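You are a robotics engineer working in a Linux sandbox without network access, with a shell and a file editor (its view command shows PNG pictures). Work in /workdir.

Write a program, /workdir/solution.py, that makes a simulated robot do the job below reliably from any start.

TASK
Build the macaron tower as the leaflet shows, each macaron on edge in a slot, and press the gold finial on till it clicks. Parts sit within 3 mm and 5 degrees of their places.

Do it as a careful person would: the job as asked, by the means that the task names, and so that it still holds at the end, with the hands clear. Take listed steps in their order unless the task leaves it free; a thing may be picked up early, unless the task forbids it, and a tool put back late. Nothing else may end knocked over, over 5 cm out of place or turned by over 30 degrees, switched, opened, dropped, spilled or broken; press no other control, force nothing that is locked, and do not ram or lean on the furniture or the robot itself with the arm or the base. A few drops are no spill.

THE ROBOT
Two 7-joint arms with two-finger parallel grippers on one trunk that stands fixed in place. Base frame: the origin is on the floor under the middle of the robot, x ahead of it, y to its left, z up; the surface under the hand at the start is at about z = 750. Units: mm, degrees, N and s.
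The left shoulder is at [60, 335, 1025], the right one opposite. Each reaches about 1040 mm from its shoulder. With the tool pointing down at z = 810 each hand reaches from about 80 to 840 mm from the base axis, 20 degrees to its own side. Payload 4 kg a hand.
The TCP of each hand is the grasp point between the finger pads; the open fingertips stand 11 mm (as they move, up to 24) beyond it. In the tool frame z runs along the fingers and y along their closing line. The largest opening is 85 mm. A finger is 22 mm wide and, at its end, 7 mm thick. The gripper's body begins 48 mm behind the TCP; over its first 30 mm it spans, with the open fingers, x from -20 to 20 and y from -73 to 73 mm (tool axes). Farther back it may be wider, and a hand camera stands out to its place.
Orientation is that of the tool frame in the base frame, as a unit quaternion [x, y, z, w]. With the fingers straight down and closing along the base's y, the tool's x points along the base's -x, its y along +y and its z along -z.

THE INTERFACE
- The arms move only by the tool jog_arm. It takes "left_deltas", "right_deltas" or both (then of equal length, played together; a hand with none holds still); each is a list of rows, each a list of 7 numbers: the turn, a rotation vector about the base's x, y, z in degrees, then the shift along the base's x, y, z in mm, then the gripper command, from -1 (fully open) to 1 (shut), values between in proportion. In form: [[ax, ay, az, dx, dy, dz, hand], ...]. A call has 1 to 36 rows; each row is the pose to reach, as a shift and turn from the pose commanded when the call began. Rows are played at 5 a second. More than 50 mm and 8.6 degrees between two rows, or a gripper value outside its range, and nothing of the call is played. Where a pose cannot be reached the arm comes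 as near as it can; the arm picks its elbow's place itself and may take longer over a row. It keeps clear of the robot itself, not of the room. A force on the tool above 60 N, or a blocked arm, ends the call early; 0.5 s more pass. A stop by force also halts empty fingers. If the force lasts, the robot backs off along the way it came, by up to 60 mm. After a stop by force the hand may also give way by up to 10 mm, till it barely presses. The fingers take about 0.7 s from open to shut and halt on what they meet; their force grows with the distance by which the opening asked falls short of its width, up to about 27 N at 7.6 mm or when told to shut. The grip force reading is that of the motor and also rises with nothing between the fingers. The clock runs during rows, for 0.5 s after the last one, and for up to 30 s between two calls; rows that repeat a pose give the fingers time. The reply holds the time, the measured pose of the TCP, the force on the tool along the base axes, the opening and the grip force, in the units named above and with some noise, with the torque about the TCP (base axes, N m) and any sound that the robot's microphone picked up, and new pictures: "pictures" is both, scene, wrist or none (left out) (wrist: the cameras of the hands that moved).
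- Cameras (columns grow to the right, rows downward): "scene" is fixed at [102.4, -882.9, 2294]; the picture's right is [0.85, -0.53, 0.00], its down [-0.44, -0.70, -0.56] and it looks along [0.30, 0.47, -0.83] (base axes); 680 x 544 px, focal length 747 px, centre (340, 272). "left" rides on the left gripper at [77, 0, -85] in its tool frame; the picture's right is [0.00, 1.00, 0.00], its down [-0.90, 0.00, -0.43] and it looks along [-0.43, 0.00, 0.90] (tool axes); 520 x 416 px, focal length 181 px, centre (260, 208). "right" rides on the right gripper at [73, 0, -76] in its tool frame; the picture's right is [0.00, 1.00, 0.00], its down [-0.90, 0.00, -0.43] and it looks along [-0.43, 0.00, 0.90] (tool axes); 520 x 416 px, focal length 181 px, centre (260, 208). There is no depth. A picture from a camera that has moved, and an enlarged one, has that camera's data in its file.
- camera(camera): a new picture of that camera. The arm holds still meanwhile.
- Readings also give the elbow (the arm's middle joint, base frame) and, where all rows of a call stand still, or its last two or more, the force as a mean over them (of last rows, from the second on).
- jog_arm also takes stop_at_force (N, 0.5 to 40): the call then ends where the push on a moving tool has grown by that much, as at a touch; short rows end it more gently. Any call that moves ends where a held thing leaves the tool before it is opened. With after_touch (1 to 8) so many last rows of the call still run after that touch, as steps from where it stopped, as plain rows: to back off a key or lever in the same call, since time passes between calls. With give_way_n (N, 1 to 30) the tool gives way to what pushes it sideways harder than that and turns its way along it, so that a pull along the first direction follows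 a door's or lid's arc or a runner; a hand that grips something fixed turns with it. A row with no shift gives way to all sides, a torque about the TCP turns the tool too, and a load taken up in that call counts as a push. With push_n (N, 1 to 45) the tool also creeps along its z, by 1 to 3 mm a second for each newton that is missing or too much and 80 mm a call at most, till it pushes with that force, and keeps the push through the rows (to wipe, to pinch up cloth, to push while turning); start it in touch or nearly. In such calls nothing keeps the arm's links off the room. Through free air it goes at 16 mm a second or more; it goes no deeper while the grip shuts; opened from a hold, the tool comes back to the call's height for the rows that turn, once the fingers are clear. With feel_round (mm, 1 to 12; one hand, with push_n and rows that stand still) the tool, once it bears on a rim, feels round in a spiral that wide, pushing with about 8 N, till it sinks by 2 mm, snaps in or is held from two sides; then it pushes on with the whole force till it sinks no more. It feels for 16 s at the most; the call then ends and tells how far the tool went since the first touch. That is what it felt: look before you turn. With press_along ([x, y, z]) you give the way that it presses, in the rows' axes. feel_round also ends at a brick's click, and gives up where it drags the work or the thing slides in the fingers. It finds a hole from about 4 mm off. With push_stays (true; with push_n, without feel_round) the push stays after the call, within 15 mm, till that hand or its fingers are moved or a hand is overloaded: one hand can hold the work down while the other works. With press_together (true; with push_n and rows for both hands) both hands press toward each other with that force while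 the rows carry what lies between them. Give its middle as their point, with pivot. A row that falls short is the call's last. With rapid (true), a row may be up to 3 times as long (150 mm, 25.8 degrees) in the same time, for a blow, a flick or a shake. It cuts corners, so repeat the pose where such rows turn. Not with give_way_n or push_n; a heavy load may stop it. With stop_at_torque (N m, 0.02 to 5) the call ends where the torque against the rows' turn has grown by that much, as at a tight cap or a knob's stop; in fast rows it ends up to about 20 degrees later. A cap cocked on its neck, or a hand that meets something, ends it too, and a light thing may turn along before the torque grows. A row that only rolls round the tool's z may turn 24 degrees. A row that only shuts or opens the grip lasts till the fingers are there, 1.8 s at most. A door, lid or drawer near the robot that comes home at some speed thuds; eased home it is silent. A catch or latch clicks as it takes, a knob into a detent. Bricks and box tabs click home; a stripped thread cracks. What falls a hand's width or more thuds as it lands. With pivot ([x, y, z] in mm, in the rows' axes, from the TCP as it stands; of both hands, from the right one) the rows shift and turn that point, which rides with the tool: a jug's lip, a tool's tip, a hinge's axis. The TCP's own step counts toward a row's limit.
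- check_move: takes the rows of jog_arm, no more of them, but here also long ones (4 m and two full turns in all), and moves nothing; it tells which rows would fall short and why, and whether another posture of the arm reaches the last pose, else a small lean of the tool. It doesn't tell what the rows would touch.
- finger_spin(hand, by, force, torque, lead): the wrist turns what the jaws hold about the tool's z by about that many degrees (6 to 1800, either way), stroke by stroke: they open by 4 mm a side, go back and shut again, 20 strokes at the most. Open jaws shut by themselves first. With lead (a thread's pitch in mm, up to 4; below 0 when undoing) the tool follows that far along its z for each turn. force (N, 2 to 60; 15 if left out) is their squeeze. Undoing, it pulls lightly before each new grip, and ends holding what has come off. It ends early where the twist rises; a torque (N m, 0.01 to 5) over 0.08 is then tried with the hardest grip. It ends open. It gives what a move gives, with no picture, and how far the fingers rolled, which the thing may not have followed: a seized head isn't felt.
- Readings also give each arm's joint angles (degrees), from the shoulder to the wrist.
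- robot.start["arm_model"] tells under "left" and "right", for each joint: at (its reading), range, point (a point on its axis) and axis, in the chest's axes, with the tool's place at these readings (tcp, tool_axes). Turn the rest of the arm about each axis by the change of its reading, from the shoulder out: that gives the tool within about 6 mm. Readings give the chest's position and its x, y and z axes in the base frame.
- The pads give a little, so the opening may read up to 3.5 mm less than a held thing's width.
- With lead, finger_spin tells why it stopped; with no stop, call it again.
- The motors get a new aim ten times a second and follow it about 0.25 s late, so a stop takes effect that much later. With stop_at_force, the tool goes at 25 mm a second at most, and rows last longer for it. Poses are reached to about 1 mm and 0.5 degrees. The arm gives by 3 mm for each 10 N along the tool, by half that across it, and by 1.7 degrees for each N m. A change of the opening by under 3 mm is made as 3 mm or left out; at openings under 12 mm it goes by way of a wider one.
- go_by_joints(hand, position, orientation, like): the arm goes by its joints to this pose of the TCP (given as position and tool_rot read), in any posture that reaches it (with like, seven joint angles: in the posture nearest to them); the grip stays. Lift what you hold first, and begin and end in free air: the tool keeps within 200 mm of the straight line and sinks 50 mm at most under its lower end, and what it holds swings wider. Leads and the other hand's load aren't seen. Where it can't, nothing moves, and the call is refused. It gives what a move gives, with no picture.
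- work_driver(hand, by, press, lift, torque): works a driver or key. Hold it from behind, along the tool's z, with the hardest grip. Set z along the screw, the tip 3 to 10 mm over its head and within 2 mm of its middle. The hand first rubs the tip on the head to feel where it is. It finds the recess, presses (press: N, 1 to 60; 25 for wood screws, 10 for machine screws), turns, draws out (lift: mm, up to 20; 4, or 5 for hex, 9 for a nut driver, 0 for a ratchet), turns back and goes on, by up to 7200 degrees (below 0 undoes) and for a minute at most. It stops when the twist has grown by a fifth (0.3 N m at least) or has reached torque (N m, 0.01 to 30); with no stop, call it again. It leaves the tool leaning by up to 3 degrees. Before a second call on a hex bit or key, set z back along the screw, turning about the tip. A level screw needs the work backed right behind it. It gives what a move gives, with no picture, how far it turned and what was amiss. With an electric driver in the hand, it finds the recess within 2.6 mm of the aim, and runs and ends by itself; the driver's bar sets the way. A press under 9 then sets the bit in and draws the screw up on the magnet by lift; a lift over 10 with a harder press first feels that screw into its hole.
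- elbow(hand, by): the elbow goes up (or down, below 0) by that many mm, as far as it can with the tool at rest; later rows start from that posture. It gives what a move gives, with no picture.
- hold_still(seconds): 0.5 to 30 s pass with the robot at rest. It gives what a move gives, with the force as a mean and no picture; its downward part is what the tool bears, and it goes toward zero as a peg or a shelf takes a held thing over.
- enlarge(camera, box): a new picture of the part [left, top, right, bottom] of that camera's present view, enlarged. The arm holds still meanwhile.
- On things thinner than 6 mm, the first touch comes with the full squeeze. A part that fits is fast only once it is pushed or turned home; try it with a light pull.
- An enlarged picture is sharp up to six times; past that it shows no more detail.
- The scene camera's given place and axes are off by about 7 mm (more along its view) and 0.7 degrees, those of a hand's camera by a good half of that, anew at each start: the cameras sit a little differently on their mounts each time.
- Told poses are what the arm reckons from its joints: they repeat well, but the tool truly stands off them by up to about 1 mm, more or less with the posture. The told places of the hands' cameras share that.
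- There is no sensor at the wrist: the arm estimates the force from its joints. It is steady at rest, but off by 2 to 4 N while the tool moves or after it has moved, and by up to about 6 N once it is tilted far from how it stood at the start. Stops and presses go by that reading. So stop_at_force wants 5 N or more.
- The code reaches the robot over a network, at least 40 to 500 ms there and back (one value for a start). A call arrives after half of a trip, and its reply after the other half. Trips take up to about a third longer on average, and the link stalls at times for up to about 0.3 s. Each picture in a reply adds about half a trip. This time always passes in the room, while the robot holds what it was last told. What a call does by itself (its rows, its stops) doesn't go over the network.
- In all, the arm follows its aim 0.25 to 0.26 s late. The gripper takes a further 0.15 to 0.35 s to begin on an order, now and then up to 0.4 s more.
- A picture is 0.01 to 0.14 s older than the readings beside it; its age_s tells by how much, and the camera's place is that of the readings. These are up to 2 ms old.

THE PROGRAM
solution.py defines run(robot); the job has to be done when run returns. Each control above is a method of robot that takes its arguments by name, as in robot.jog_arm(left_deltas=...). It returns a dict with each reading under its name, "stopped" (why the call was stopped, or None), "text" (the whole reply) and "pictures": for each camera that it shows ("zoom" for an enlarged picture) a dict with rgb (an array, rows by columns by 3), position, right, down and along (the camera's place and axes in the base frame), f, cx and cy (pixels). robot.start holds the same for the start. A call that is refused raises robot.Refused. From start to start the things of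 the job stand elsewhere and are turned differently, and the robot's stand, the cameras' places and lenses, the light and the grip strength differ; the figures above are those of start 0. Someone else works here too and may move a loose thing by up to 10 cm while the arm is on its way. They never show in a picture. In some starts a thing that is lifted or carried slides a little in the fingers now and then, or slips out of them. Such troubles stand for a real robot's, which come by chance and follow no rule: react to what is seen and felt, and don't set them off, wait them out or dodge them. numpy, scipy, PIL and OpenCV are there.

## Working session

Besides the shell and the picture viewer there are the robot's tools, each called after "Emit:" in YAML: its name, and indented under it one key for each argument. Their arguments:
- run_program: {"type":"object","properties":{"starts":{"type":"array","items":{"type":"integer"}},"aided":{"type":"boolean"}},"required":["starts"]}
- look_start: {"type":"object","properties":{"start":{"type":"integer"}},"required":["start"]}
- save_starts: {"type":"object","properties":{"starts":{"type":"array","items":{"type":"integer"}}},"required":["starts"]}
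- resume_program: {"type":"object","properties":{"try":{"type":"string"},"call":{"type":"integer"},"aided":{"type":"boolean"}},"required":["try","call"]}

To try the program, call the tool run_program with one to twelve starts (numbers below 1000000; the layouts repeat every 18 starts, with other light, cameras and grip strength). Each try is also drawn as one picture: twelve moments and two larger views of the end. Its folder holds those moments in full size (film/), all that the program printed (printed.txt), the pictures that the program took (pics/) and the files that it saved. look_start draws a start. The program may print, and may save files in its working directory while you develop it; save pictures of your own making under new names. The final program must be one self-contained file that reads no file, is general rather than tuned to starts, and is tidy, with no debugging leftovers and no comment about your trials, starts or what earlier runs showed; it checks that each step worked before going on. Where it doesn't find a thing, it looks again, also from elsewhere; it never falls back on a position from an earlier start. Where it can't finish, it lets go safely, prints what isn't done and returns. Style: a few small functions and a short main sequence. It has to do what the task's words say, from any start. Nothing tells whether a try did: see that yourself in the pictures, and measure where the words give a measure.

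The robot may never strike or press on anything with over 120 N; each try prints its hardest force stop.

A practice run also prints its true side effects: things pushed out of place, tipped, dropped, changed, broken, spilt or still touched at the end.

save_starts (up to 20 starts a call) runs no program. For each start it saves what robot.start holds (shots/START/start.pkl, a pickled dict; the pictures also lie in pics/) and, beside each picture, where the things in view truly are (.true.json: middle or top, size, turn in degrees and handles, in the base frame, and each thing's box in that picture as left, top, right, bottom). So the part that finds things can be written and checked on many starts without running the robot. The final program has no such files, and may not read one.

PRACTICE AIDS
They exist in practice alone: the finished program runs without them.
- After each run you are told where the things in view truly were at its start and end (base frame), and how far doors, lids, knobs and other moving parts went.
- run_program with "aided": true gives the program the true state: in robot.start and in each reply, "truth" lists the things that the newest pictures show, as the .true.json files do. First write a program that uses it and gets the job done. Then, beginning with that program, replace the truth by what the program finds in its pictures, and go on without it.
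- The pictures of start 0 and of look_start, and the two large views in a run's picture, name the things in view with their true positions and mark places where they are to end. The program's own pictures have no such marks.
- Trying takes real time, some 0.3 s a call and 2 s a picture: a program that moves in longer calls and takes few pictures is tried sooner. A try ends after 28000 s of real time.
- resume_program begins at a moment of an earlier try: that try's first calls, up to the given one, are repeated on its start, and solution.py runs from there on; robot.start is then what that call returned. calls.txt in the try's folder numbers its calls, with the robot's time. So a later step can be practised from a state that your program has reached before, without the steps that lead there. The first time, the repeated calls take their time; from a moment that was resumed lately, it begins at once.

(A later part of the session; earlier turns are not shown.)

```bash
cd /workdir; ls runs; du -sh runs
```

```text
002_start1
003_start11
004_start11
005_start11
006_start11
007_start0
007_start1
007_start13
007_start14
007_start16
007_start23
007_start3
007_start35
007_start4
007_start7
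007_start8
007_start9
439M	runs
```

```bash
cd /workdir; ls; ls runs | head -50; cat dev/lib1.py; cat dev/ba0.py; cat dev/geo1.py; cat dev/sheet.py
```

```text
dev
pics
runs
shots
solution.py
start0
tmp
002_start1
003_start11
004_start11
005_start11
006_start11
007_start0
007_start1
007_start13
007_start14
007_start16
007_start23
007_start3
007_start35
007_start4
007_start7
007_start8
007_start9
import numpy as np, pickle, os, time
from scipy.spatial.transform import Rotation as Rot
DOWN=np.diag([-1.,1,-1])
def ori(yaw=0,lean=0,roll=0):
    # lean>0: camera on top
    return Rot.from_euler('ZXY',[yaw,roll,lean],degrees=True).as_matrix()@DOWN
class Arm:
    def __init__(s,robot,side):
        s.robot=robot; s.side=side; s.r=robot.start; s.g=1-2*min(85,s.r[side+'_finger_gap'])/85; s.sg=1 if side=='left' else -1
    @property
    def p(s): return np.array(s.r[s.side+'_position'])
    @property
    def R(s): return Rot.from_quat(s.r[s.side+'_tool_rot']).as_matrix()
    def ang(s,R):
        y,r,l=Rot.from_matrix(R@DOWN).as_euler('ZXY',degrees=True)
        return np.array([s.sg*((s.sg*y+30)%360-30),l,r])
    def rows(s,p=None,R=None,g=None,step=40,astep=8,hold=1):
        p=s.p if p is None else np.array(p,float); R=s.R if R is None else R
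        g=s.g if g is None else g
        a0=s.ang(s.R); da=s.ang(R)-a0; d=p-s.p
        n=int(max(1,np.ceil(np.linalg.norm(d)/step),np.ceil(np.linalg.norm(da)/astep)))
        return [[*np.degrees(Rot.from_matrix(ori(*(a0+da*min(1,k/n)))@s.R.T).as_rotvec()),*(d*min(1,k/n)),g] for k in range(1,n+1+hold)]
    def move(s,p=None,R=None,g=None,step=40,astep=8,hold=1,**kw):
        rows=s.rows(p,R,g,step,astep,hold)
        if len(rows)>22+hold:
            p=s.p if p is None else np.array(p,float); R=s.R if R is None else R
            s.move((p+s.p)/2,ori(*(s.ang(R)+s.ang(s.R))/2),g,step,astep,0)
            return s.move(p,R,g,step,astep,hold,**kw)
        if g is not None: s.g=g
        t=time.time()
        s.r=s.robot.jog_arm(**{s.side+'_deltas':[[float(x) for x in r] for r in rows]},**kw)
        s.show(p)
        return s.r
    def show(s,p=None):
        extra={k:v for k,v in s.r.items() if not k.startswith(('left','right','chest')) and k not in('t','text','truth','pictures','stopped')}
        print(s.side,'->',None if p is None else np.round(p,1),'at',s.p,np.round(s.ang(s.R),1),'t',s.r['t'],'F',s.r[s.side+'_wrist_force'],'gap',s.r[s.side+'_finger_gap'],s.r[s.side+'_grip_force'],'q',np.round(s.r[s.side+'_joint angles']).astype(int),s.r['stopped'],extra or '')
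    def gap(s,mm,n=3):
        return s.move(g=1-2*mm/85.,hold=n)
LOG=[]
def keep(name,r,arm=None):
    d={k:v for k,v in r.items()}
    d['name']=name
    if arm: d['p']=arm.p; d['R']=arm.R; d['side']=arm.side; d['gap']=arm.r[arm.side+'_finger_gap']
    LOG.append(d)
def save():
    pickle.dump(LOG,open('log.pkl','wb'))
def project(c,P):
    d=np.asarray(P,float)-c['position']; z=d@c['along']
    return np.stack([c['cx']+c['f']*(d@c['right'])/z,c['cy']+c['f']*(d@c['down'])/z],-1)
def zoom(robot,cam,c,P,k):
    u,v=project(c,P); H,W=c['rgb'].shape[:2]
    w,h=W/k/2,H/k/2
    u=min(max(u,w),W-w); v=min(max(v,h),H-h)
    return robot.enlarge(camera=cam,box=[int(round(x)) for x in (u-w,v-h,u+w,v+h)])
def shot(robot,A,name,P,size):
    r=robot.camera(camera=A.side); c=r['pictures'][A.side]; keep(name,r,A)
    d=(np.array(P)-c['position'])@c['along']
    k=min(6,max(1.05,416/(c['f']*size/d)))
    z=zoom(robot,A.side,c,P,k); keep(name+'z',z,A)
    return r.get('truth')
def sshot(robot,name,P,k=6):
    z=zoom(robot,'scene',robot.start['pictures']['scene'],P,k); keep(name,z)
    return z.get('truth')
def tr(truth,name,P):
    t=min([t for t in truth if name in t['name']],key=lambda t:np.linalg.norm(np.array(t['centre'])-P))
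    print('   TRUE',t['name'],t['centre'],t['yaw'],t['tilt'],t['foot_top_z'], [k for k in t if k not in('name','centre','yaw','tilt','size','foot_top_z','box')])
    return t
np.set_printoptions(suppress=True)
import numpy as np, pickle, cv2
from scipy.spatial.transform import Rotation as Rot
from scipy.optimize import least_squares
from scipy.ndimage import map_coordinates, gaussian_filter
log=pickle.load(open('runs/005_start11/log.pkl','rb'))
D={d['name']:d for d in log}
def cam(name):
    d=D[name]; c=list(d['pictures'].values())[0]
    return c
def pose(c,e):
    M=np.stack([c['right'],c['down'],c['along']],1); u,_,vt=np.linalg.svd(M); M=u@vt
    return c['position']+M@e[3:], M@Rot.from_rotvec(np.radians(e[:3])).as_matrix()
def proj(c,e,P):
    o,M=pose(c,e); q=(P-o)@M
    return np.stack([c['cx']+c['f']*q[...,0]/q[...,2],c['cy']+c['f']*q[...,1]/q[...,2]],-1)
def sample(img,uv):
    return map_coordinates(img,[uv[...,1]-.5,uv[...,0]-.5],order=1,mode='nearest')
def gold(c):
    x=c['rgb'].astype(np.float32)/np.array([1.04,1.01,.95])
    return gaussian_filter((x[...,0]/2+x[...,1]/2-x[...,2])/(x.sum(-1)/3+20),.7)
a=np.linspace(0,2*np.pi,180,endpoint=False)
def ring(x,y,z,r): return np.stack([x+r*np.cos(a),y+r*np.sin(a),z+0*a],1)
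if __name__=='__main__':
    names=[f'base{i}z' for i in range(8)]; sn=[f'small{i}z' for i in range(4)]
    # params: eye6, base xyz r, small xyz r
    p=np.r_[np.zeros(6),696,36,764,95,867,-319,754,64]
    def model(p,n): return ring(*p[6:10]) if n in names else ring(*p[10:14])
    for L in (20,8,5,5):
        obs=[]
        for n in names+sn:
            c=cam(n); g=gold(c); uv=proj(c,p[:6],model(p,n))
            t=np.roll(uv,-1,0)-np.roll(uv,1,0); nn=np.stack([t[:,1],-t[:,0]],1); nn/=np.linalg.norm(nn,axis=1)[:,None]
            s=np.arange(-L-3,L+3.1,.5); prof=sample(g,uv[:,None]+s[None,:,None]*nn[:,None])
            pk=prof.max(1); w=np.clip(prof-pk[:,None]*.5,0,None); d=(w*s).sum(1)/w.sum(1)
            ok=(pk>.35)&((w>0).sum(1)<20)
            obs.append((n,c,ok,uv+d[:,None]*nn,nn))
        def res(p):
            return np.concatenate([((proj(c,p[:6],model(p,n))-q)*nn).sum(1)[ok] for n,c,ok,q,nn in obs])
        r=least_squares(res,p,loss='cauchy',f_scale=.7); p=r.x
        print(L,np.round(p,2),np.median(abs(r.fun)))
    for n,c,ok,q,nn in obs:
        f=lambda d:((proj(c,p[:6],model(p,n)+d)-q)*nn).sum(1)[ok]
        r=least_squares(f,np.zeros(3),loss='cauchy',f_scale=.7)
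        print(n,ok.sum(),np.round(r.x,2),np.median(abs(r.fun)).round(2))
    np.save('tmp/eye11.npy',p)
import sys; sys.path.insert(0,'dev')
from ba0 import *
p=np.load('tmp/eye11.npy'); e=p[:6]
def plane(c,o,u,v,ur,vr,res):
    U,V=np.meshgrid(np.arange(ur[0],ur[1],res)+res/2,np.arange(vr[1],vr[0],-res)-res/2)
    P=np.array(o)+U[...,None]*np.array(u)+V[...,None]*np.array(v)
    uv=proj(c,e,P).astype(np.float32)-.5
    im=cv2.remap(c['rgb'],uv[...,0],uv[...,1],cv2.INTER_CUBIC)
    im=np.ascontiguousarray(im)
    for x in range(int(np.ceil(ur[0]/5))*5,int(ur[1]),5):
        X=int((x-ur[0])/res); cv2.line(im,(X,0),(X,10),(255,0,0),1)
        if x%10==0: cv2.putText(im,str(x),(X-8,24),0,.4,(255,0,0))
        for y in range(int(np.ceil(vr[0]/5))*5,int(vr[1]),5):
            cv2.circle(im,(X,int((vr[1]-y)/res)),1,(255,0,0),-1)
    for y in range(int(np.ceil(vr[0]/5))*5,int(vr[1]),5):
        Y=int((vr[1]-y)/res); cv2.line(im,(0,Y),(10,Y),(255,0,0),1); cv2.putText(im,str(y),(12,Y+4),0,.4,(255,0,0))
    return im
def savegrid(ims,cols,fn):
    h=max(i.shape[0] for i in ims); w=max(i.shape[1] for i in ims)
    W=np.zeros((h*((len(ims)+cols-1)//cols),w*cols,3),np.uint8)
    for k,i in enumerate(ims): W[h*(k//cols):h*(k//cols)+i.shape[0],w*(k%cols):w*(k%cols)+i.shape[1]]=i
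    cv2.imwrite(fn,W[...,::-1])
if __name__=='__main__':
    S=p[10:13].copy(); S[2]=754
    ims=[]
    t=np.radians(92); u=np.array([np.cos(t),np.sin(t),0]); v=np.array([-u[1],u[0],0])
    for n in ('small0z','small1z','small2z'):
        ims.append(plane(cam(n),S+[0,0,16],u,v,(-65,65),(-65,65),.2))
    for n in ('small0z','small1z','small2z'):
        ims.append(plane(cam(n),S+[0,0,33],u,v,(-32,32),(-32,32),.1))
    savegrid(ims,3,'tmp/a.png')
import sys,glob
from PIL import Image, ImageDraw
def sheet(files,out,cols=3,scale=1):
    ims=[Image.open(f).convert('RGB') for f in files]
    w=int(max(i.width for i in ims)*scale);h=int(max(i.height for i in ims)*scale)
    W=Image.new('RGB',(w*cols,h*((len(ims)+cols-1)//cols)))
    for k,(i,f) in enumerate(zip(ims,files)):
        i=i.resize((int(i.width*scale),int(i.height*scale)),Image.LANCZOS)
        ImageDraw.Draw(i).text((3,3),f.split('/')[-1],fill=(255,255,0))
        W.paste(i,(w*(k%cols),h*(k//cols)))
    W.save(out)
if __name__=='__main__':
    sheet(sys.argv[4:],sys.argv[1],int(sys.argv[2]),float(sys.argv[3]))
```

```bash
cd /workdir; cat solution.py | sed -n 1,200p; python3 -c "
import pickle
s=pickle.load(open('shots/0/start.pkl','rb'))
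for k,v in s.items():
    if k=='pictures': print(k,{a:list(b.keys()) for a,b in v.items()})
    else: print(k,str(v)[:1500])
"
```

```text
import numpy as np, pickle, os, time
from scipy.spatial.transform import Rotation as Rot
DOWN=np.diag([-1.,1,-1])
def ori(yaw=0,lean=0,roll=0):
    # lean>0: camera on top
    return Rot.from_euler('ZXY',[yaw,roll,lean],degrees=True).as_matrix()@DOWN
class Arm:
    def __init__(s,robot,side):
        s.robot=robot; s.side=side; s.r=robot.start; s.g=1-2*min(85,s.r[side+'_finger_gap'])/85; s.sg=1 if side=='left' else -1
    @property
    def p(s): return np.array(s.r[s.side+'_position'])
    @property
    def R(s): return Rot.from_quat(s.r[s.side+'_tool_rot']).as_matrix()
    def ang(s,R):
        y,r,l=Rot.from_matrix(R@DOWN).as_euler('ZXY',degrees=True)
        return np.array([s.sg*((s.sg*y+30)%360-30),l,r])
    def rows(s,p=None,R=None,g=None,step=40,astep=8,hold=1):
        p=s.p if p is None else np.array(p,float); R=s.R if R is None else R
        g=s.g if g is None else g
        a0=s.ang(s.R); da=s.ang(R)-a0; d=p-s.p
        n=int(max(1,np.ceil(np.linalg.norm(d)/step),np.ceil(np.linalg.norm(da)/astep)))
        return [[*np.degrees(Rot.from_matrix(ori(*(a0+da*min(1,k/n)))@s.R.T).as_rotvec()),*(d*min(1,k/n)),g] for k in range(1,n+1+hold)]
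    def move(s,p=None,R=None,g=None,step=40,astep=8,hold=1,**kw):
        rows=s.rows(p,R,g,step,astep,hold)
        if len(rows)>22+hold:
            p=s.p if p is None else np.array(p,float); R=s.R if R is None else R
            s.move((p+s.p)/2,ori(*(s.ang(R)+s.ang(s.R))/2),g,step,astep,0)
            return s.move(p,R,g,step,astep,hold,**kw)
        if g is not None: s.g=g
        t=time.time()
        s.r=s.robot.jog_arm(**{s.side+'_deltas':[[float(x) for x in r] for r in rows]},**kw)
        s.show(p)
        return s.r
    def show(s,p=None):
        extra={k:v for k,v in s.r.items() if not k.startswith(('left','right','chest')) and k not in('t','text','truth','pictures','stopped')}
        print(s.side,'->',None if p is None else np.round(p,1),'at',s.p,np.round(s.ang(s.R),1),'t',s.r['t'],'F',s.r[s.side+'_wrist_force'],'gap',s.r[s.side+'_finger_gap'],s.r[s.side+'_grip_force'],'q',np.round(s.r[s.side+'_joint angles']).astype(int),s.r['stopped'],extra or '')
    def gap(s,mm,n=3):
        return s.move(g=1-2*mm/85.,hold=n)
LOG=[]
def keep(name,r,arm=None):
    d={k:v for k,v in r.items()}
    d['name']=name
    if arm: d['p']=arm.p; d['R']=arm.R; d['side']=arm.side; d['gap']=arm.r[arm.side+'_finger_gap']
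    LOG.append(d)
def save():
    pickle.dump(LOG,open('log.pkl','wb'))
def project(c,P):
    d=np.asarray(P,float)-c['position']; z=d@c['along']
    return np.stack([c['cx']+c['f']*(d@c['right'])/z,c['cy']+c['f']*(d@c['down'])/z],-1)
def zoom(robot,cam,c,P,k):
    u,v=project(c,P); H,W=c['rgb'].shape[:2]
    w,h=W/k/2,H/k/2
    u=min(max(u,w),W-w); v=min(max(v,h),H-h)
    return robot.enlarge(camera=cam,box=[int(round(x)) for x in (u-w,v-h,u+w,v+h)])
def shot(robot,A,name,P,size):
    r=robot.camera(camera=A.side); c=r['pictures'][A.side]; keep(name,r,A)
    d=(np.array(P)-c['position'])@c['along']
    k=min(6,max(1.05,416/(c['f']*size/d)))
    z=zoom(robot,A.side,c,P,k); keep(name+'z',z,A)
    return r.get('truth')
def sshot(robot,name,P,k=6):
    z=zoom(robot,'scene',robot.start['pictures']['scene'],P,k); keep(name,z)
    return z.get('truth')
def tr(truth,name,P):
    t=min([t for t in truth if name in t['name']],key=lambda t:np.linalg.norm(np.array(t['centre'])-P))
    print('   TRUE',t['name'],t['centre'],t['yaw'],t['tilt'],t['foot_top_z'], [k for k in t if k not in('name','centre','yaw','tilt','size','foot_top_z','box')])
    return t
np.set_printoptions(suppress=True)
import json
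def run(robot):
    L=Arm(robot,'left'); R=Arm(robot,'right')
    tt={}
    def note(r):
        for t in r.get('truth',[]): tt[t['name'],tuple(t['centre'])]=t
    note(robot.start)
    B=np.array([t for t in tt.values() if t['name']=='tower base'][0]['centre']); B[2]=764
    R.move([400,-450,1050],ori(-90))
    for A in (L,R):
        s=A.sg
        for x,y in ((480,480),(480,200),(720,200),(720,480)):
            A.move([x,s*y,1000],ori(s*90,0,s*(20 if x>600 else 0)))
            r=robot.camera(camera=A.side); note(r); keep('survey',r,A)
        sh=np.array([60,s*335]); az=np.degrees(np.arctan2(*(B[:2]-sh)[::-1]))
        for dy,lean,dist in ((180,40,260),(180,15,210),(90,0,210),(270,0,210),(30,-20,210)):
            O=ori(az+s*dy,lean)
            if dy in(90,270): O=Rot.from_euler('z',az,degrees=True).as_matrix()@Rot.from_euler('y',-20,degrees=True).as_matrix()@ori(s*dy)
            A.move(B-O@(np.array([77,0,-85])+np.array([-0.3,0,0.95])*dist),O)
            shot(robot,A,'calib',B,240)
        A.move([400,s*450,1050],ori(s*150))
    for d in LOG: d.pop('truth',None)
    LOG.append({'name':'truth','truth':list(tt.values())})
    save()
stopped None
text t: 0.0
left_position: [524.1, 145.1, 1024.0]
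left_tool_rot: [-0.001, 1.0, 0.0, 0.0]
left_wrist_force: [0.0, 0.0, 0.0]
left_torque: [0.0, 0.0, 0.0]
left_finger_gap: 85.2
left_grip_force: 0.1
left_joint angles: [-1.8, 32.9, -41.8, 73.9, 21.5, 81.0, 141.3]
left_elbow: [285.0, 344.0, 1380.0]
right_position: [447.8, -307.7, 1076.5]
right_tool_rot: [0.0, 1.0, 0.0, 0.0]
right_wrist_force: [0.0, 0.0, 0.0]
right_torque: [0.0, 0.0, 0.0]
right_finger_gap: 85.2
right_grip_force: 0.0
right_joint angles: [-47.8, 33.0, -86.2, 87.2, 32.9, 90.3, 142.5]
right_elbow: [201.8, -504.0, 1381.0]
chest position: [0.0, 0.1, 1025.0]
chest axes: [[1.0, -0.0002, 0.0], [0.0002, 1.0, 0.0], [0.0, 0.0, 1.0]]
t 0.0
left_position [524.1, 145.1, 1024.0]
left_tool_rot [-0.001, 1.0, 0.0, 0.0]
left_wrist_force [0.0, 0.0, 0.0]
left_torque [0.0, 0.0, 0.0]
left_finger_gap 85.2
left_grip_force 0.1
left_joint angles [-1.8, 32.9, -41.8, 73.9, 21.5, 81.0, 141.3]
left_elbow [285.0, 344.0, 1380.0]
right_position [447.8, -307.7, 1076.5]
right_tool_rot [0.0, 1.0, 0.0, 0.0]
right_wrist_force [0.0, 0.0, 0.0]
right_torque [0.0, 0.0, 0.0]
right_finger_gap 85.2
right_grip_force 0.0
right_joint angles [-47.8, 33.0, -86.2, 87.2, 32.9, 90.3, 142.5]
right_elbow [201.8, -504.0, 1381.0]
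chest position [0.0, 0.1, 1025.0]
chest axes [[1.0, -0.0002, 0.0], [0.0002, 1.0, 0.0], [0.0, 0.0, 1.0]]
pictures {'scene': ['position', 'right', 'down', 'along', 'f', 'cx', 'cy', 'age_s', 'rgb'], 'right': ['position', 'right', 'down', 'along', 'f', 'cx', 'cy', 'age_s', 'rgb'], 'left': ['position', 'right', 'down', 'along', 'f', 'cx', 'cy', 'age_s', 'rgb']}
arm_model {'left': {'at': [-1.78, 32.91, -41.76, 73.88, 21.51, 81.0, 141.29], 'range': [[-175.0, 175.0], [-126.0, 126.0], [-175.0, 175.0], [2.0, 145.0], [-175.0, 175.0], [-117.0, 117.0], [-175.0, 175.0]], 'point': [[60.0, 330.0, -128.4], [59.8, 335.4, 0.0], [173.9, 345.3, 176.6], [284.7, 344.0, 355.5], [442.2, 210.7, 325.3], [523.9, 145.3, 308.7], [523.8, 145.2, 141.3]], 'axis': [[0.0, 0.0, -1.0], [-0.0311, 0.9995, 0.0], [0.5431, 0.0169, 0.8395], [0.5357, 0.763, -0.3619], [0.772, -0.6161, -0.1563], [0.6239, 0.7815, 0.0004], [0.0004, 0.0002, -1.0]], 'slides': [False, False, False, False, False, False, False], 'tcp': [523.9, 145.2, -0.8], 'tool_axes': [[-1.0, -0.0019, -0.0004], [-0.0019, 1.0, 0.0002], [0.0004, 0.0002, -1.0]]}, 'right': {'at': [-47.8, 33.03, -86.22, 87.21, 32.94, 90.28, 142.48], 'range': [[-175.0, 175.0], [-126.0, 126.0], [-175.0, 175.0], [2.0, 145.0], [-175.0, 175.0], [-117.0, 117.0], [-175.0, 175.0]], 'point': [[60.0, -330.0, -128.4], [56.0, -333.6, 0.0], [128.3, -422.8, 176.4], [202.1, -503.6, 356.2], [364.2, -372.4, 360.7], [448.1, -307.8, 361.2], [448.0, -307.6, 193.8]], 'axis': [[0.0, 0.0, 1.0], [0.7408, 0.6718, 0.0], [-0.3662, 0.4038, -0.8384], [-0.5131, 0.664, 0.5439], [-0.7932, -0.609, -0.0049], [-0.609, 0.7932, 0.0002], [0.0001, -0.0002, 1.0]], 'slides': [False, False, False, False, False, False, False], 'tcp': [447.9, -307.6, 51.7], 'tool_axes': [[-1.0, 0.0001, 0.0001], [0.0001, 1.0, 0.0002], [-0.0001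, 0.0002, -1.0]]}}
```

View /workdir/start0/pics/000_scene.png

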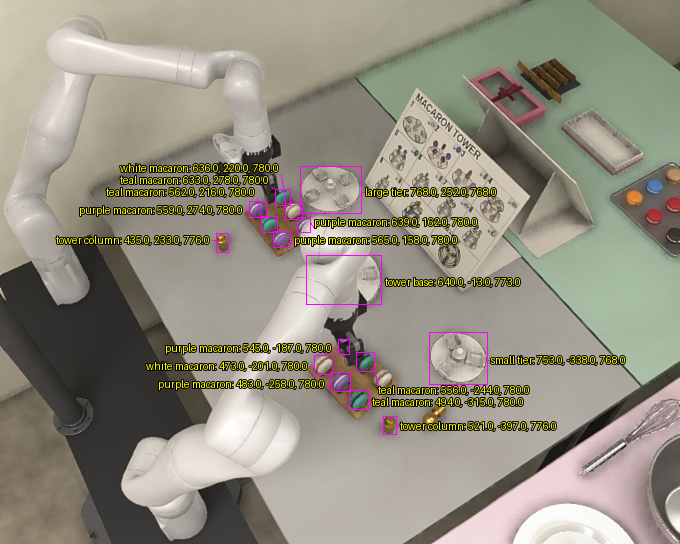

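```bash
cd /workdir; ls runs/007_start0/pics; python3 dev/sheet.py tmp/a.png 3 1 $(ls runs/007_start0/pics/*left.png | head -6) $(ls runs/007_start0/pics/*right.png | sed -n 2,4p)
```

```text
000_left.json
000_left.png
000_right.json
000_right.png
000_scene.json
000_scene.png
004_left.json
004_left.png
006_left.json
006_left.png
009_left.json
009_left.png
011_left.json
011_left.png
014_left.json
014_left.png
015_zoom.json
015_zoom.png
017_left.json
017_left.png
018_zoom.json
018_zoom.png
021_left.json
021_left.png
022_zoom.json
022_zoom.png
026_left.json
026_left.png
027_zoom.json
027_zoom.png
031_left.json
031_left.png
032_zoom.json
032_zoom.png
037_right.json
037_right.png
039_right.json
039_right.png
042_right.json
042_right.png
045_right.json
045_right.png
047_right.json
047_right.png
048_zoom.json
048_zoom.png
051_right.json
051_right.png
052_zoom.json
052_zoom.png
055_right.json
055_right.png
056_zoom.json
056_zoom.png
060_right.json
060_right.png
061_zoom.json
061_zoom.png
065_right.json
065_right.png
066_zoom.json
066_zoom.png
```

View /workdir/tmp/a.png

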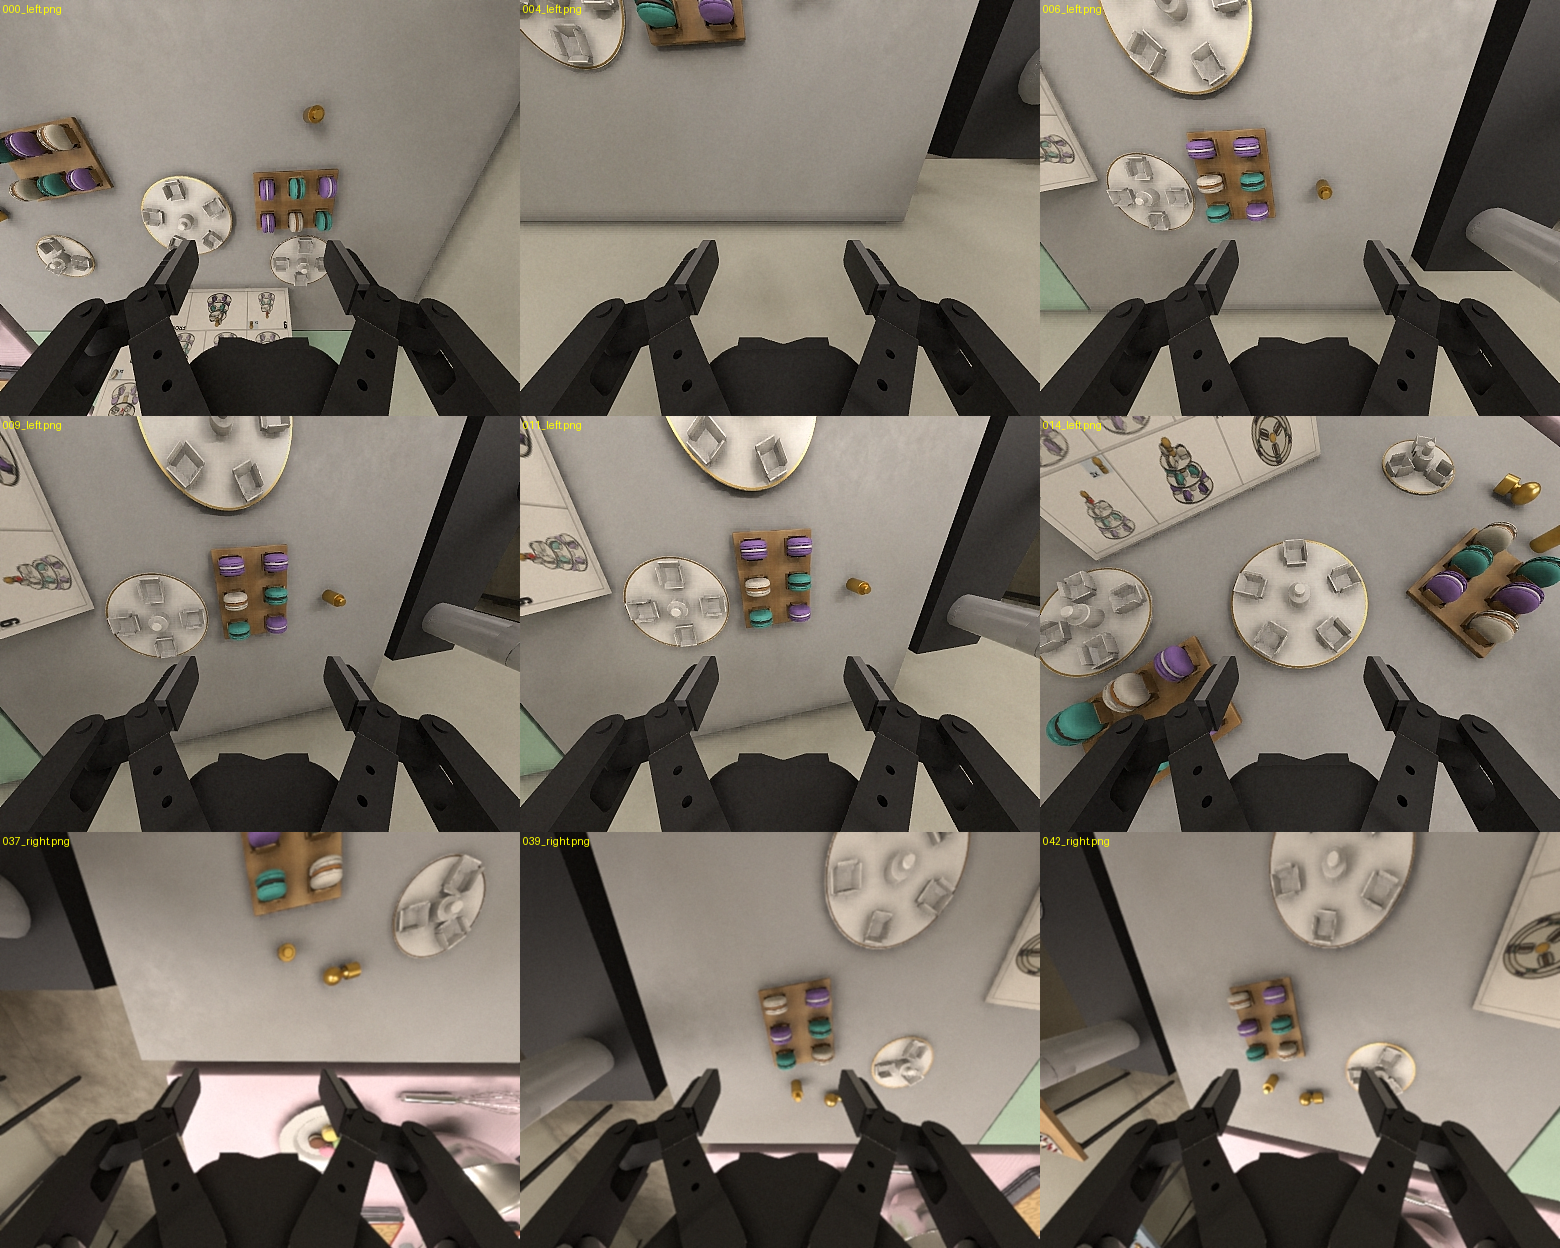

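```bash
cd /workdir; cat > dev/col0.py <<'E'
import numpy as np, pickle, json, glob, cv2
import matplotlib; matplotlib.use('Agg'); import matplotlib.pyplot as plt
def proj(c,P):
    d=np.asarray(P,float)-c['position']; z=d@c['along']
    return np.stack([c['cx']+c['f']*(d@c['right'])/z,c['cy']+c['f']*(d@c['down'])/z],-1)
acc={}
for s in range(18):
    st=pickle.load(open(f'shots/{s}/start.pkl','rb'))
    for side in('left','right'):
        c=st['pictures'][side]; im=cv2.GaussianBlur(c['rgb'].astype(np.float32),(0,0),.7)
        tj=json.load(open(glob.glob(f'shots/{s}/pics/*{side}.true.json')[0]))
        tj=tj if isinstance(tj,list) else tj['things']
        X,Y=np.meshgrid(np.arange(400,850,10),np.arange(-450,450,10)); uv=proj(c,np.stack([X,Y,0*X+750],-1)).reshape(-1,2).astype(int)
        uv=uv[(uv[:,0]>=0)&(uv[:,0]<520)&(uv[:,1]>=0)&(uv[:,1]<235)]
        w=np.median(im[uv[:,1],uv[:,0]],0); print(s,side,np.round(w),round(c['f']),end=' | ')
        x=im/w
        for t in tj:
            u,v=proj(c,t['centre'])
            if not(5<u<515 and 5<v<228): continue
            r=max(1,int(c['f']*{'m':10,'c':7,'b':60,'t':40,'f':6,'r':60}.get(t['name'].split()[1][0],5)/((np.array(t['centre'])-c['position'])@c['along'])))
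            p=x[max(0,int(v)-r):int(v)+r+1,max(0,int(u)-r):int(u)+r+1].reshape(-1,3)
            acc.setdefault(t['name'],[]).append(p[np.random.choice(len(p),60)])
        acc.setdefault('all',[]).append(x[uv[:,1],uv[:,0]][::3])
fig,ax=plt.subplots(1,2,figsize=(16,8))
for k,v in sorted(acc.items()):
    p=np.concatenate(v); m=p.mean(1)+.05
    a=(p[:,0]-p[:,2])/m; b=(p[:,1]-(p[:,0]+p[:,2])/2)/m
    ax[0].plot(a,b,'.',ms=2,label=k); ax[1].plot(a,m,'.',ms=2)
ax[0].legend(markerscale=6); ax[0].grid(); ax[1].grid(); plt.tight_layout(); plt.savefig('tmp/a.png',dpi=90)
E
python3 dev/col0.py
```

```text
Traceback (most recent call last):
  File "/workdir/dev/col0.py", line 2, in <module>
    import matplotlib; matplotlib.use('Agg'); import matplotlib.pyplot as plt
    ^^^^^^^^^^^^^^^^^
ModuleNotFoundError: No module named 'matplotlib'
```

View /workdir/tmp/a.png

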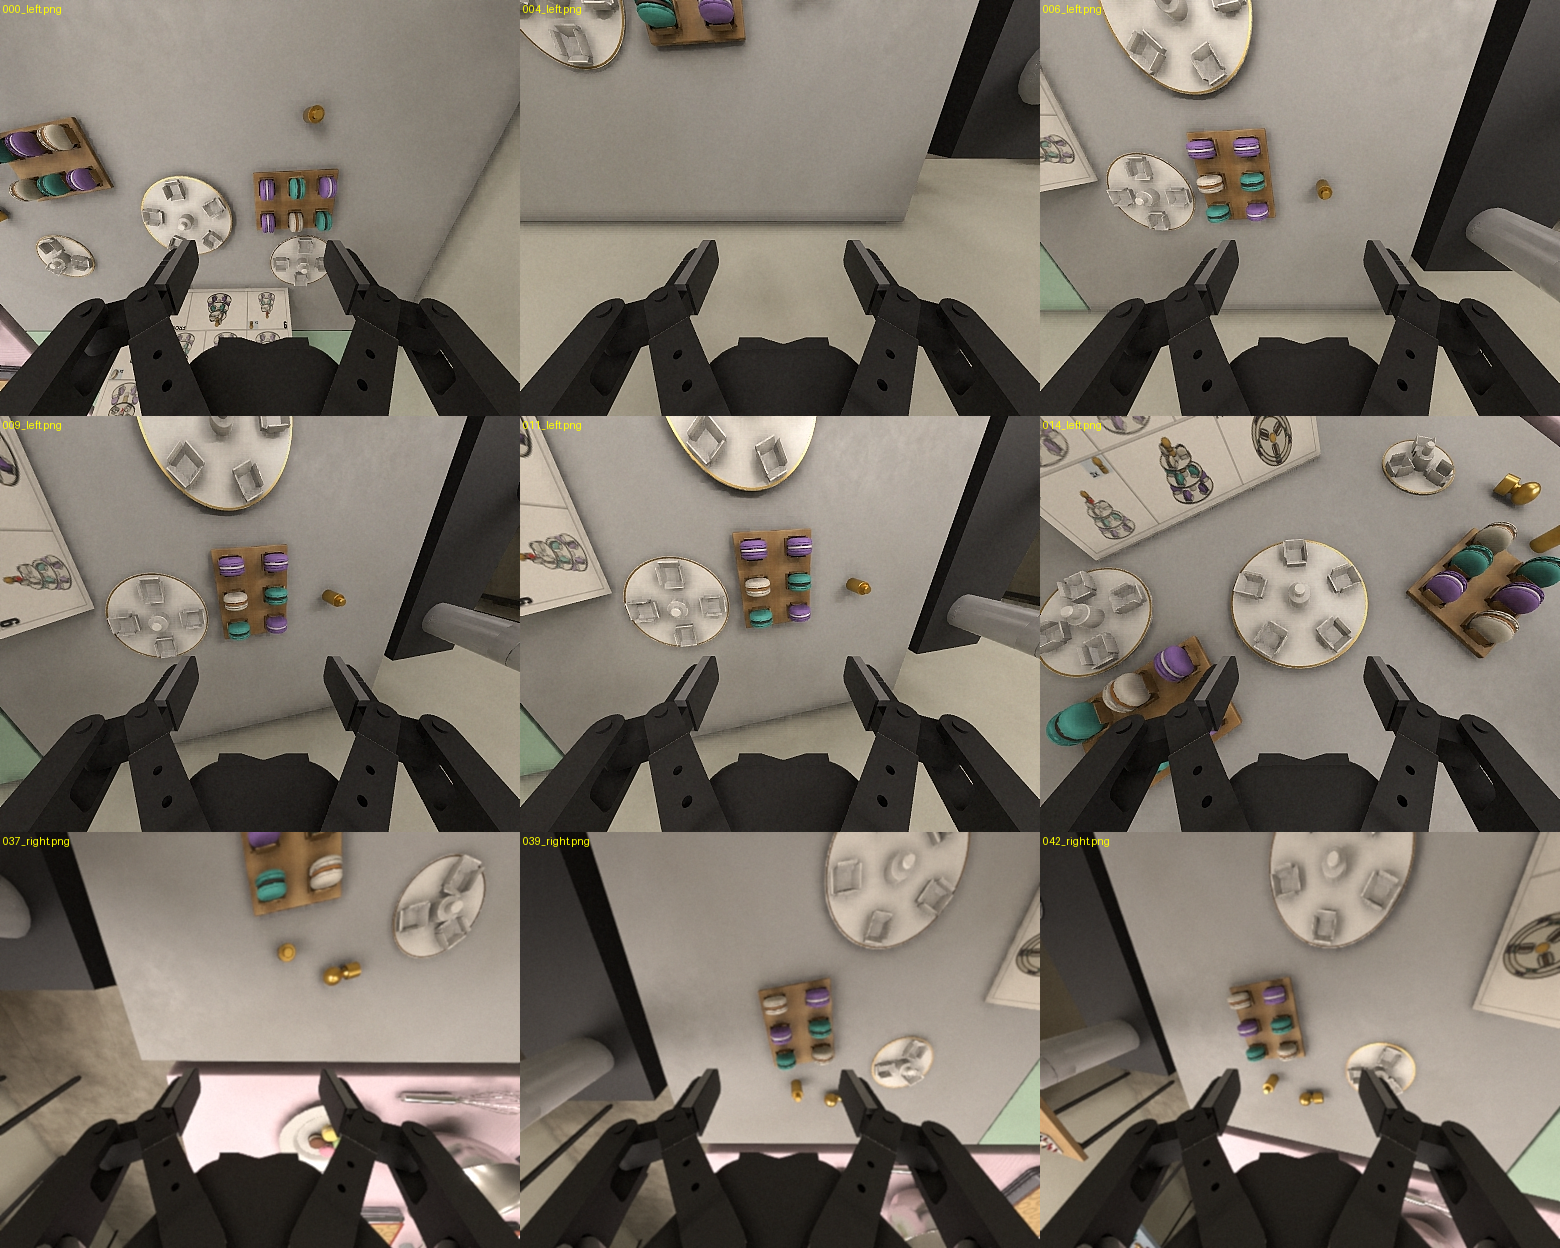

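```bash
cd /workdir; python3 - <<'E'
s=open('dev/col0.py').read()
s=s.replace("import matplotlib; matplotlib.use('Agg'); import matplotlib.pyplot as plt\n","")
s=s[:s.index('fig,ax')]+'''
W=np.full((600,1400,3),255,np.uint8)
cols={'all':(200,200,200),'purple macaron':(160,0,160),'teal macaron':(150,150,0),'white macaron':(0,0,255),'tower column':(0,190,230),'tower base':(255,0,0),'large tier':(255,0,0),'small tier':(255,0,0)}
for k,v in sorted(acc.items()):
    p=np.concatenate(v); m=p.mean(1)+.05
    a=(p[:,0]-p[:,2])/m; b=(p[:,1]-(p[:,0]+p[:,2])/2)/m
    for i in range(len(a)):
        cv2.circle(W,(int(300+a[i]*250),int(300-b[i]*400)),0,cols.get(k,(0,120,0)))
        cv2.circle(W,(int(1000+a[i]*250),int(590-m[i]*300)),0,cols.get(k,(0,120,0)))
    print(k,len(v),np.round(np.percentile(np.c_[a,b,m],[10,50,90],axis=0).T,2).tolist())
for x in np.arange(-1,1.6,.5):
    for o in (300,1000): cv2.line(W,(int(o+x*250),0),(int(o+x*250),600),(0,0,0))
for y in np.arange(-.5,.6,.25): cv2.line(W,(0,int(300-y*400)),(700,int(300-y*400)),(0,0,0))
for y in np.arange(0,2,.5): cv2.line(W,(720,int(590-y*300)),(1400,int(590-y*300)),(0,0,0))
cv2.imwrite('tmp/a.png',W)
'''
open('dev/col0.py','w').write(s)
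E
python3 dev/col0.py
```

```text
0 left [146. 138. 130.] 181 | 0 right [159. 148. 137.] 181 | 1 left [133. 129. 120.] 181 | 1 right [136. 139. 138.] 181 | 2 left [143. 137. 129.] 181 | 2 right [142. 138. 130.] 181 | 3 left [130. 133. 130.] 181 | 3 right [121. 126. 123.] 181 | 4 left [172. 162. 144.] 181 | 4 right [172. 159. 140.] 181 | 5 left [164. 162. 159.] 181 | 5 right [142. 148. 144.] 181 | 6 left [144. 149. 144.] 181 | 6 right [131. 131. 125.] 181 | 7 left [123. 121. 109.] 181 | 7 right [147. 135. 116.] 181 | 8 left [153. 160. 153.] 181 | 8 right [159. 161. 149.] 181 | 9 left [144. 135. 123.] 181 | 9 right [145. 138. 125.] 181 | 10 left [165. 155. 137.] 181 | 10 right [157. 153. 140.] 181 | 11 left [156. 150. 141.] 181 | 11 right [141. 137. 127.] 181 | 12 left [160. 161. 153.] 181 | 12 right [142. 149. 145.] 181 | 13 left [142. 147. 142.] 181 | 13 right [117. 123. 121.] 181 | 14 left [125. 126. 118.] 181 | 14 right [120. 119. 111.] 181 | 15 left [110. 112. 108.] 181 | 15 right [134. 122. 113.] 181 | 16 left [162. 158. 153.] 181 | 16 right [141. 138. 133.] 181 | 17 left [133. 125. 111.] 181 | 17 right [137. 136. 124.] 181 | all 36 [[-0.02, -0.0, 0.37], [-0.01, 0.0, 0.03], [0.66, 1.05, 1.23]]
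large tier 1 [[0.01, 0.03, 0.04], [-0.0, 0.01, 0.01], [0.91, 1.06, 1.18]]
purple macaron 123 [[-0.26, -0.21, -0.09], [-0.35, -0.31, -0.13], [0.58, 0.85, 1.08]]
teal macaron 95 [[-0.52, -0.46, -0.32], [0.23, 0.28, 0.31], [0.42, 0.66, 0.89]]
tower base 14 [[-0.01, 0.01, 0.03], [-0.01, 0.0, 0.01], [1.0, 1.32, 1.48]]
tower column 34 [[0.55, 0.8, 1.0], [0.1, 0.14, 0.17], [0.55, 0.7, 1.09]]
white macaron 48 [[0.07, 0.12, 0.3], [-0.01, 0.01, 0.03], [0.76, 1.04, 1.35]]
```

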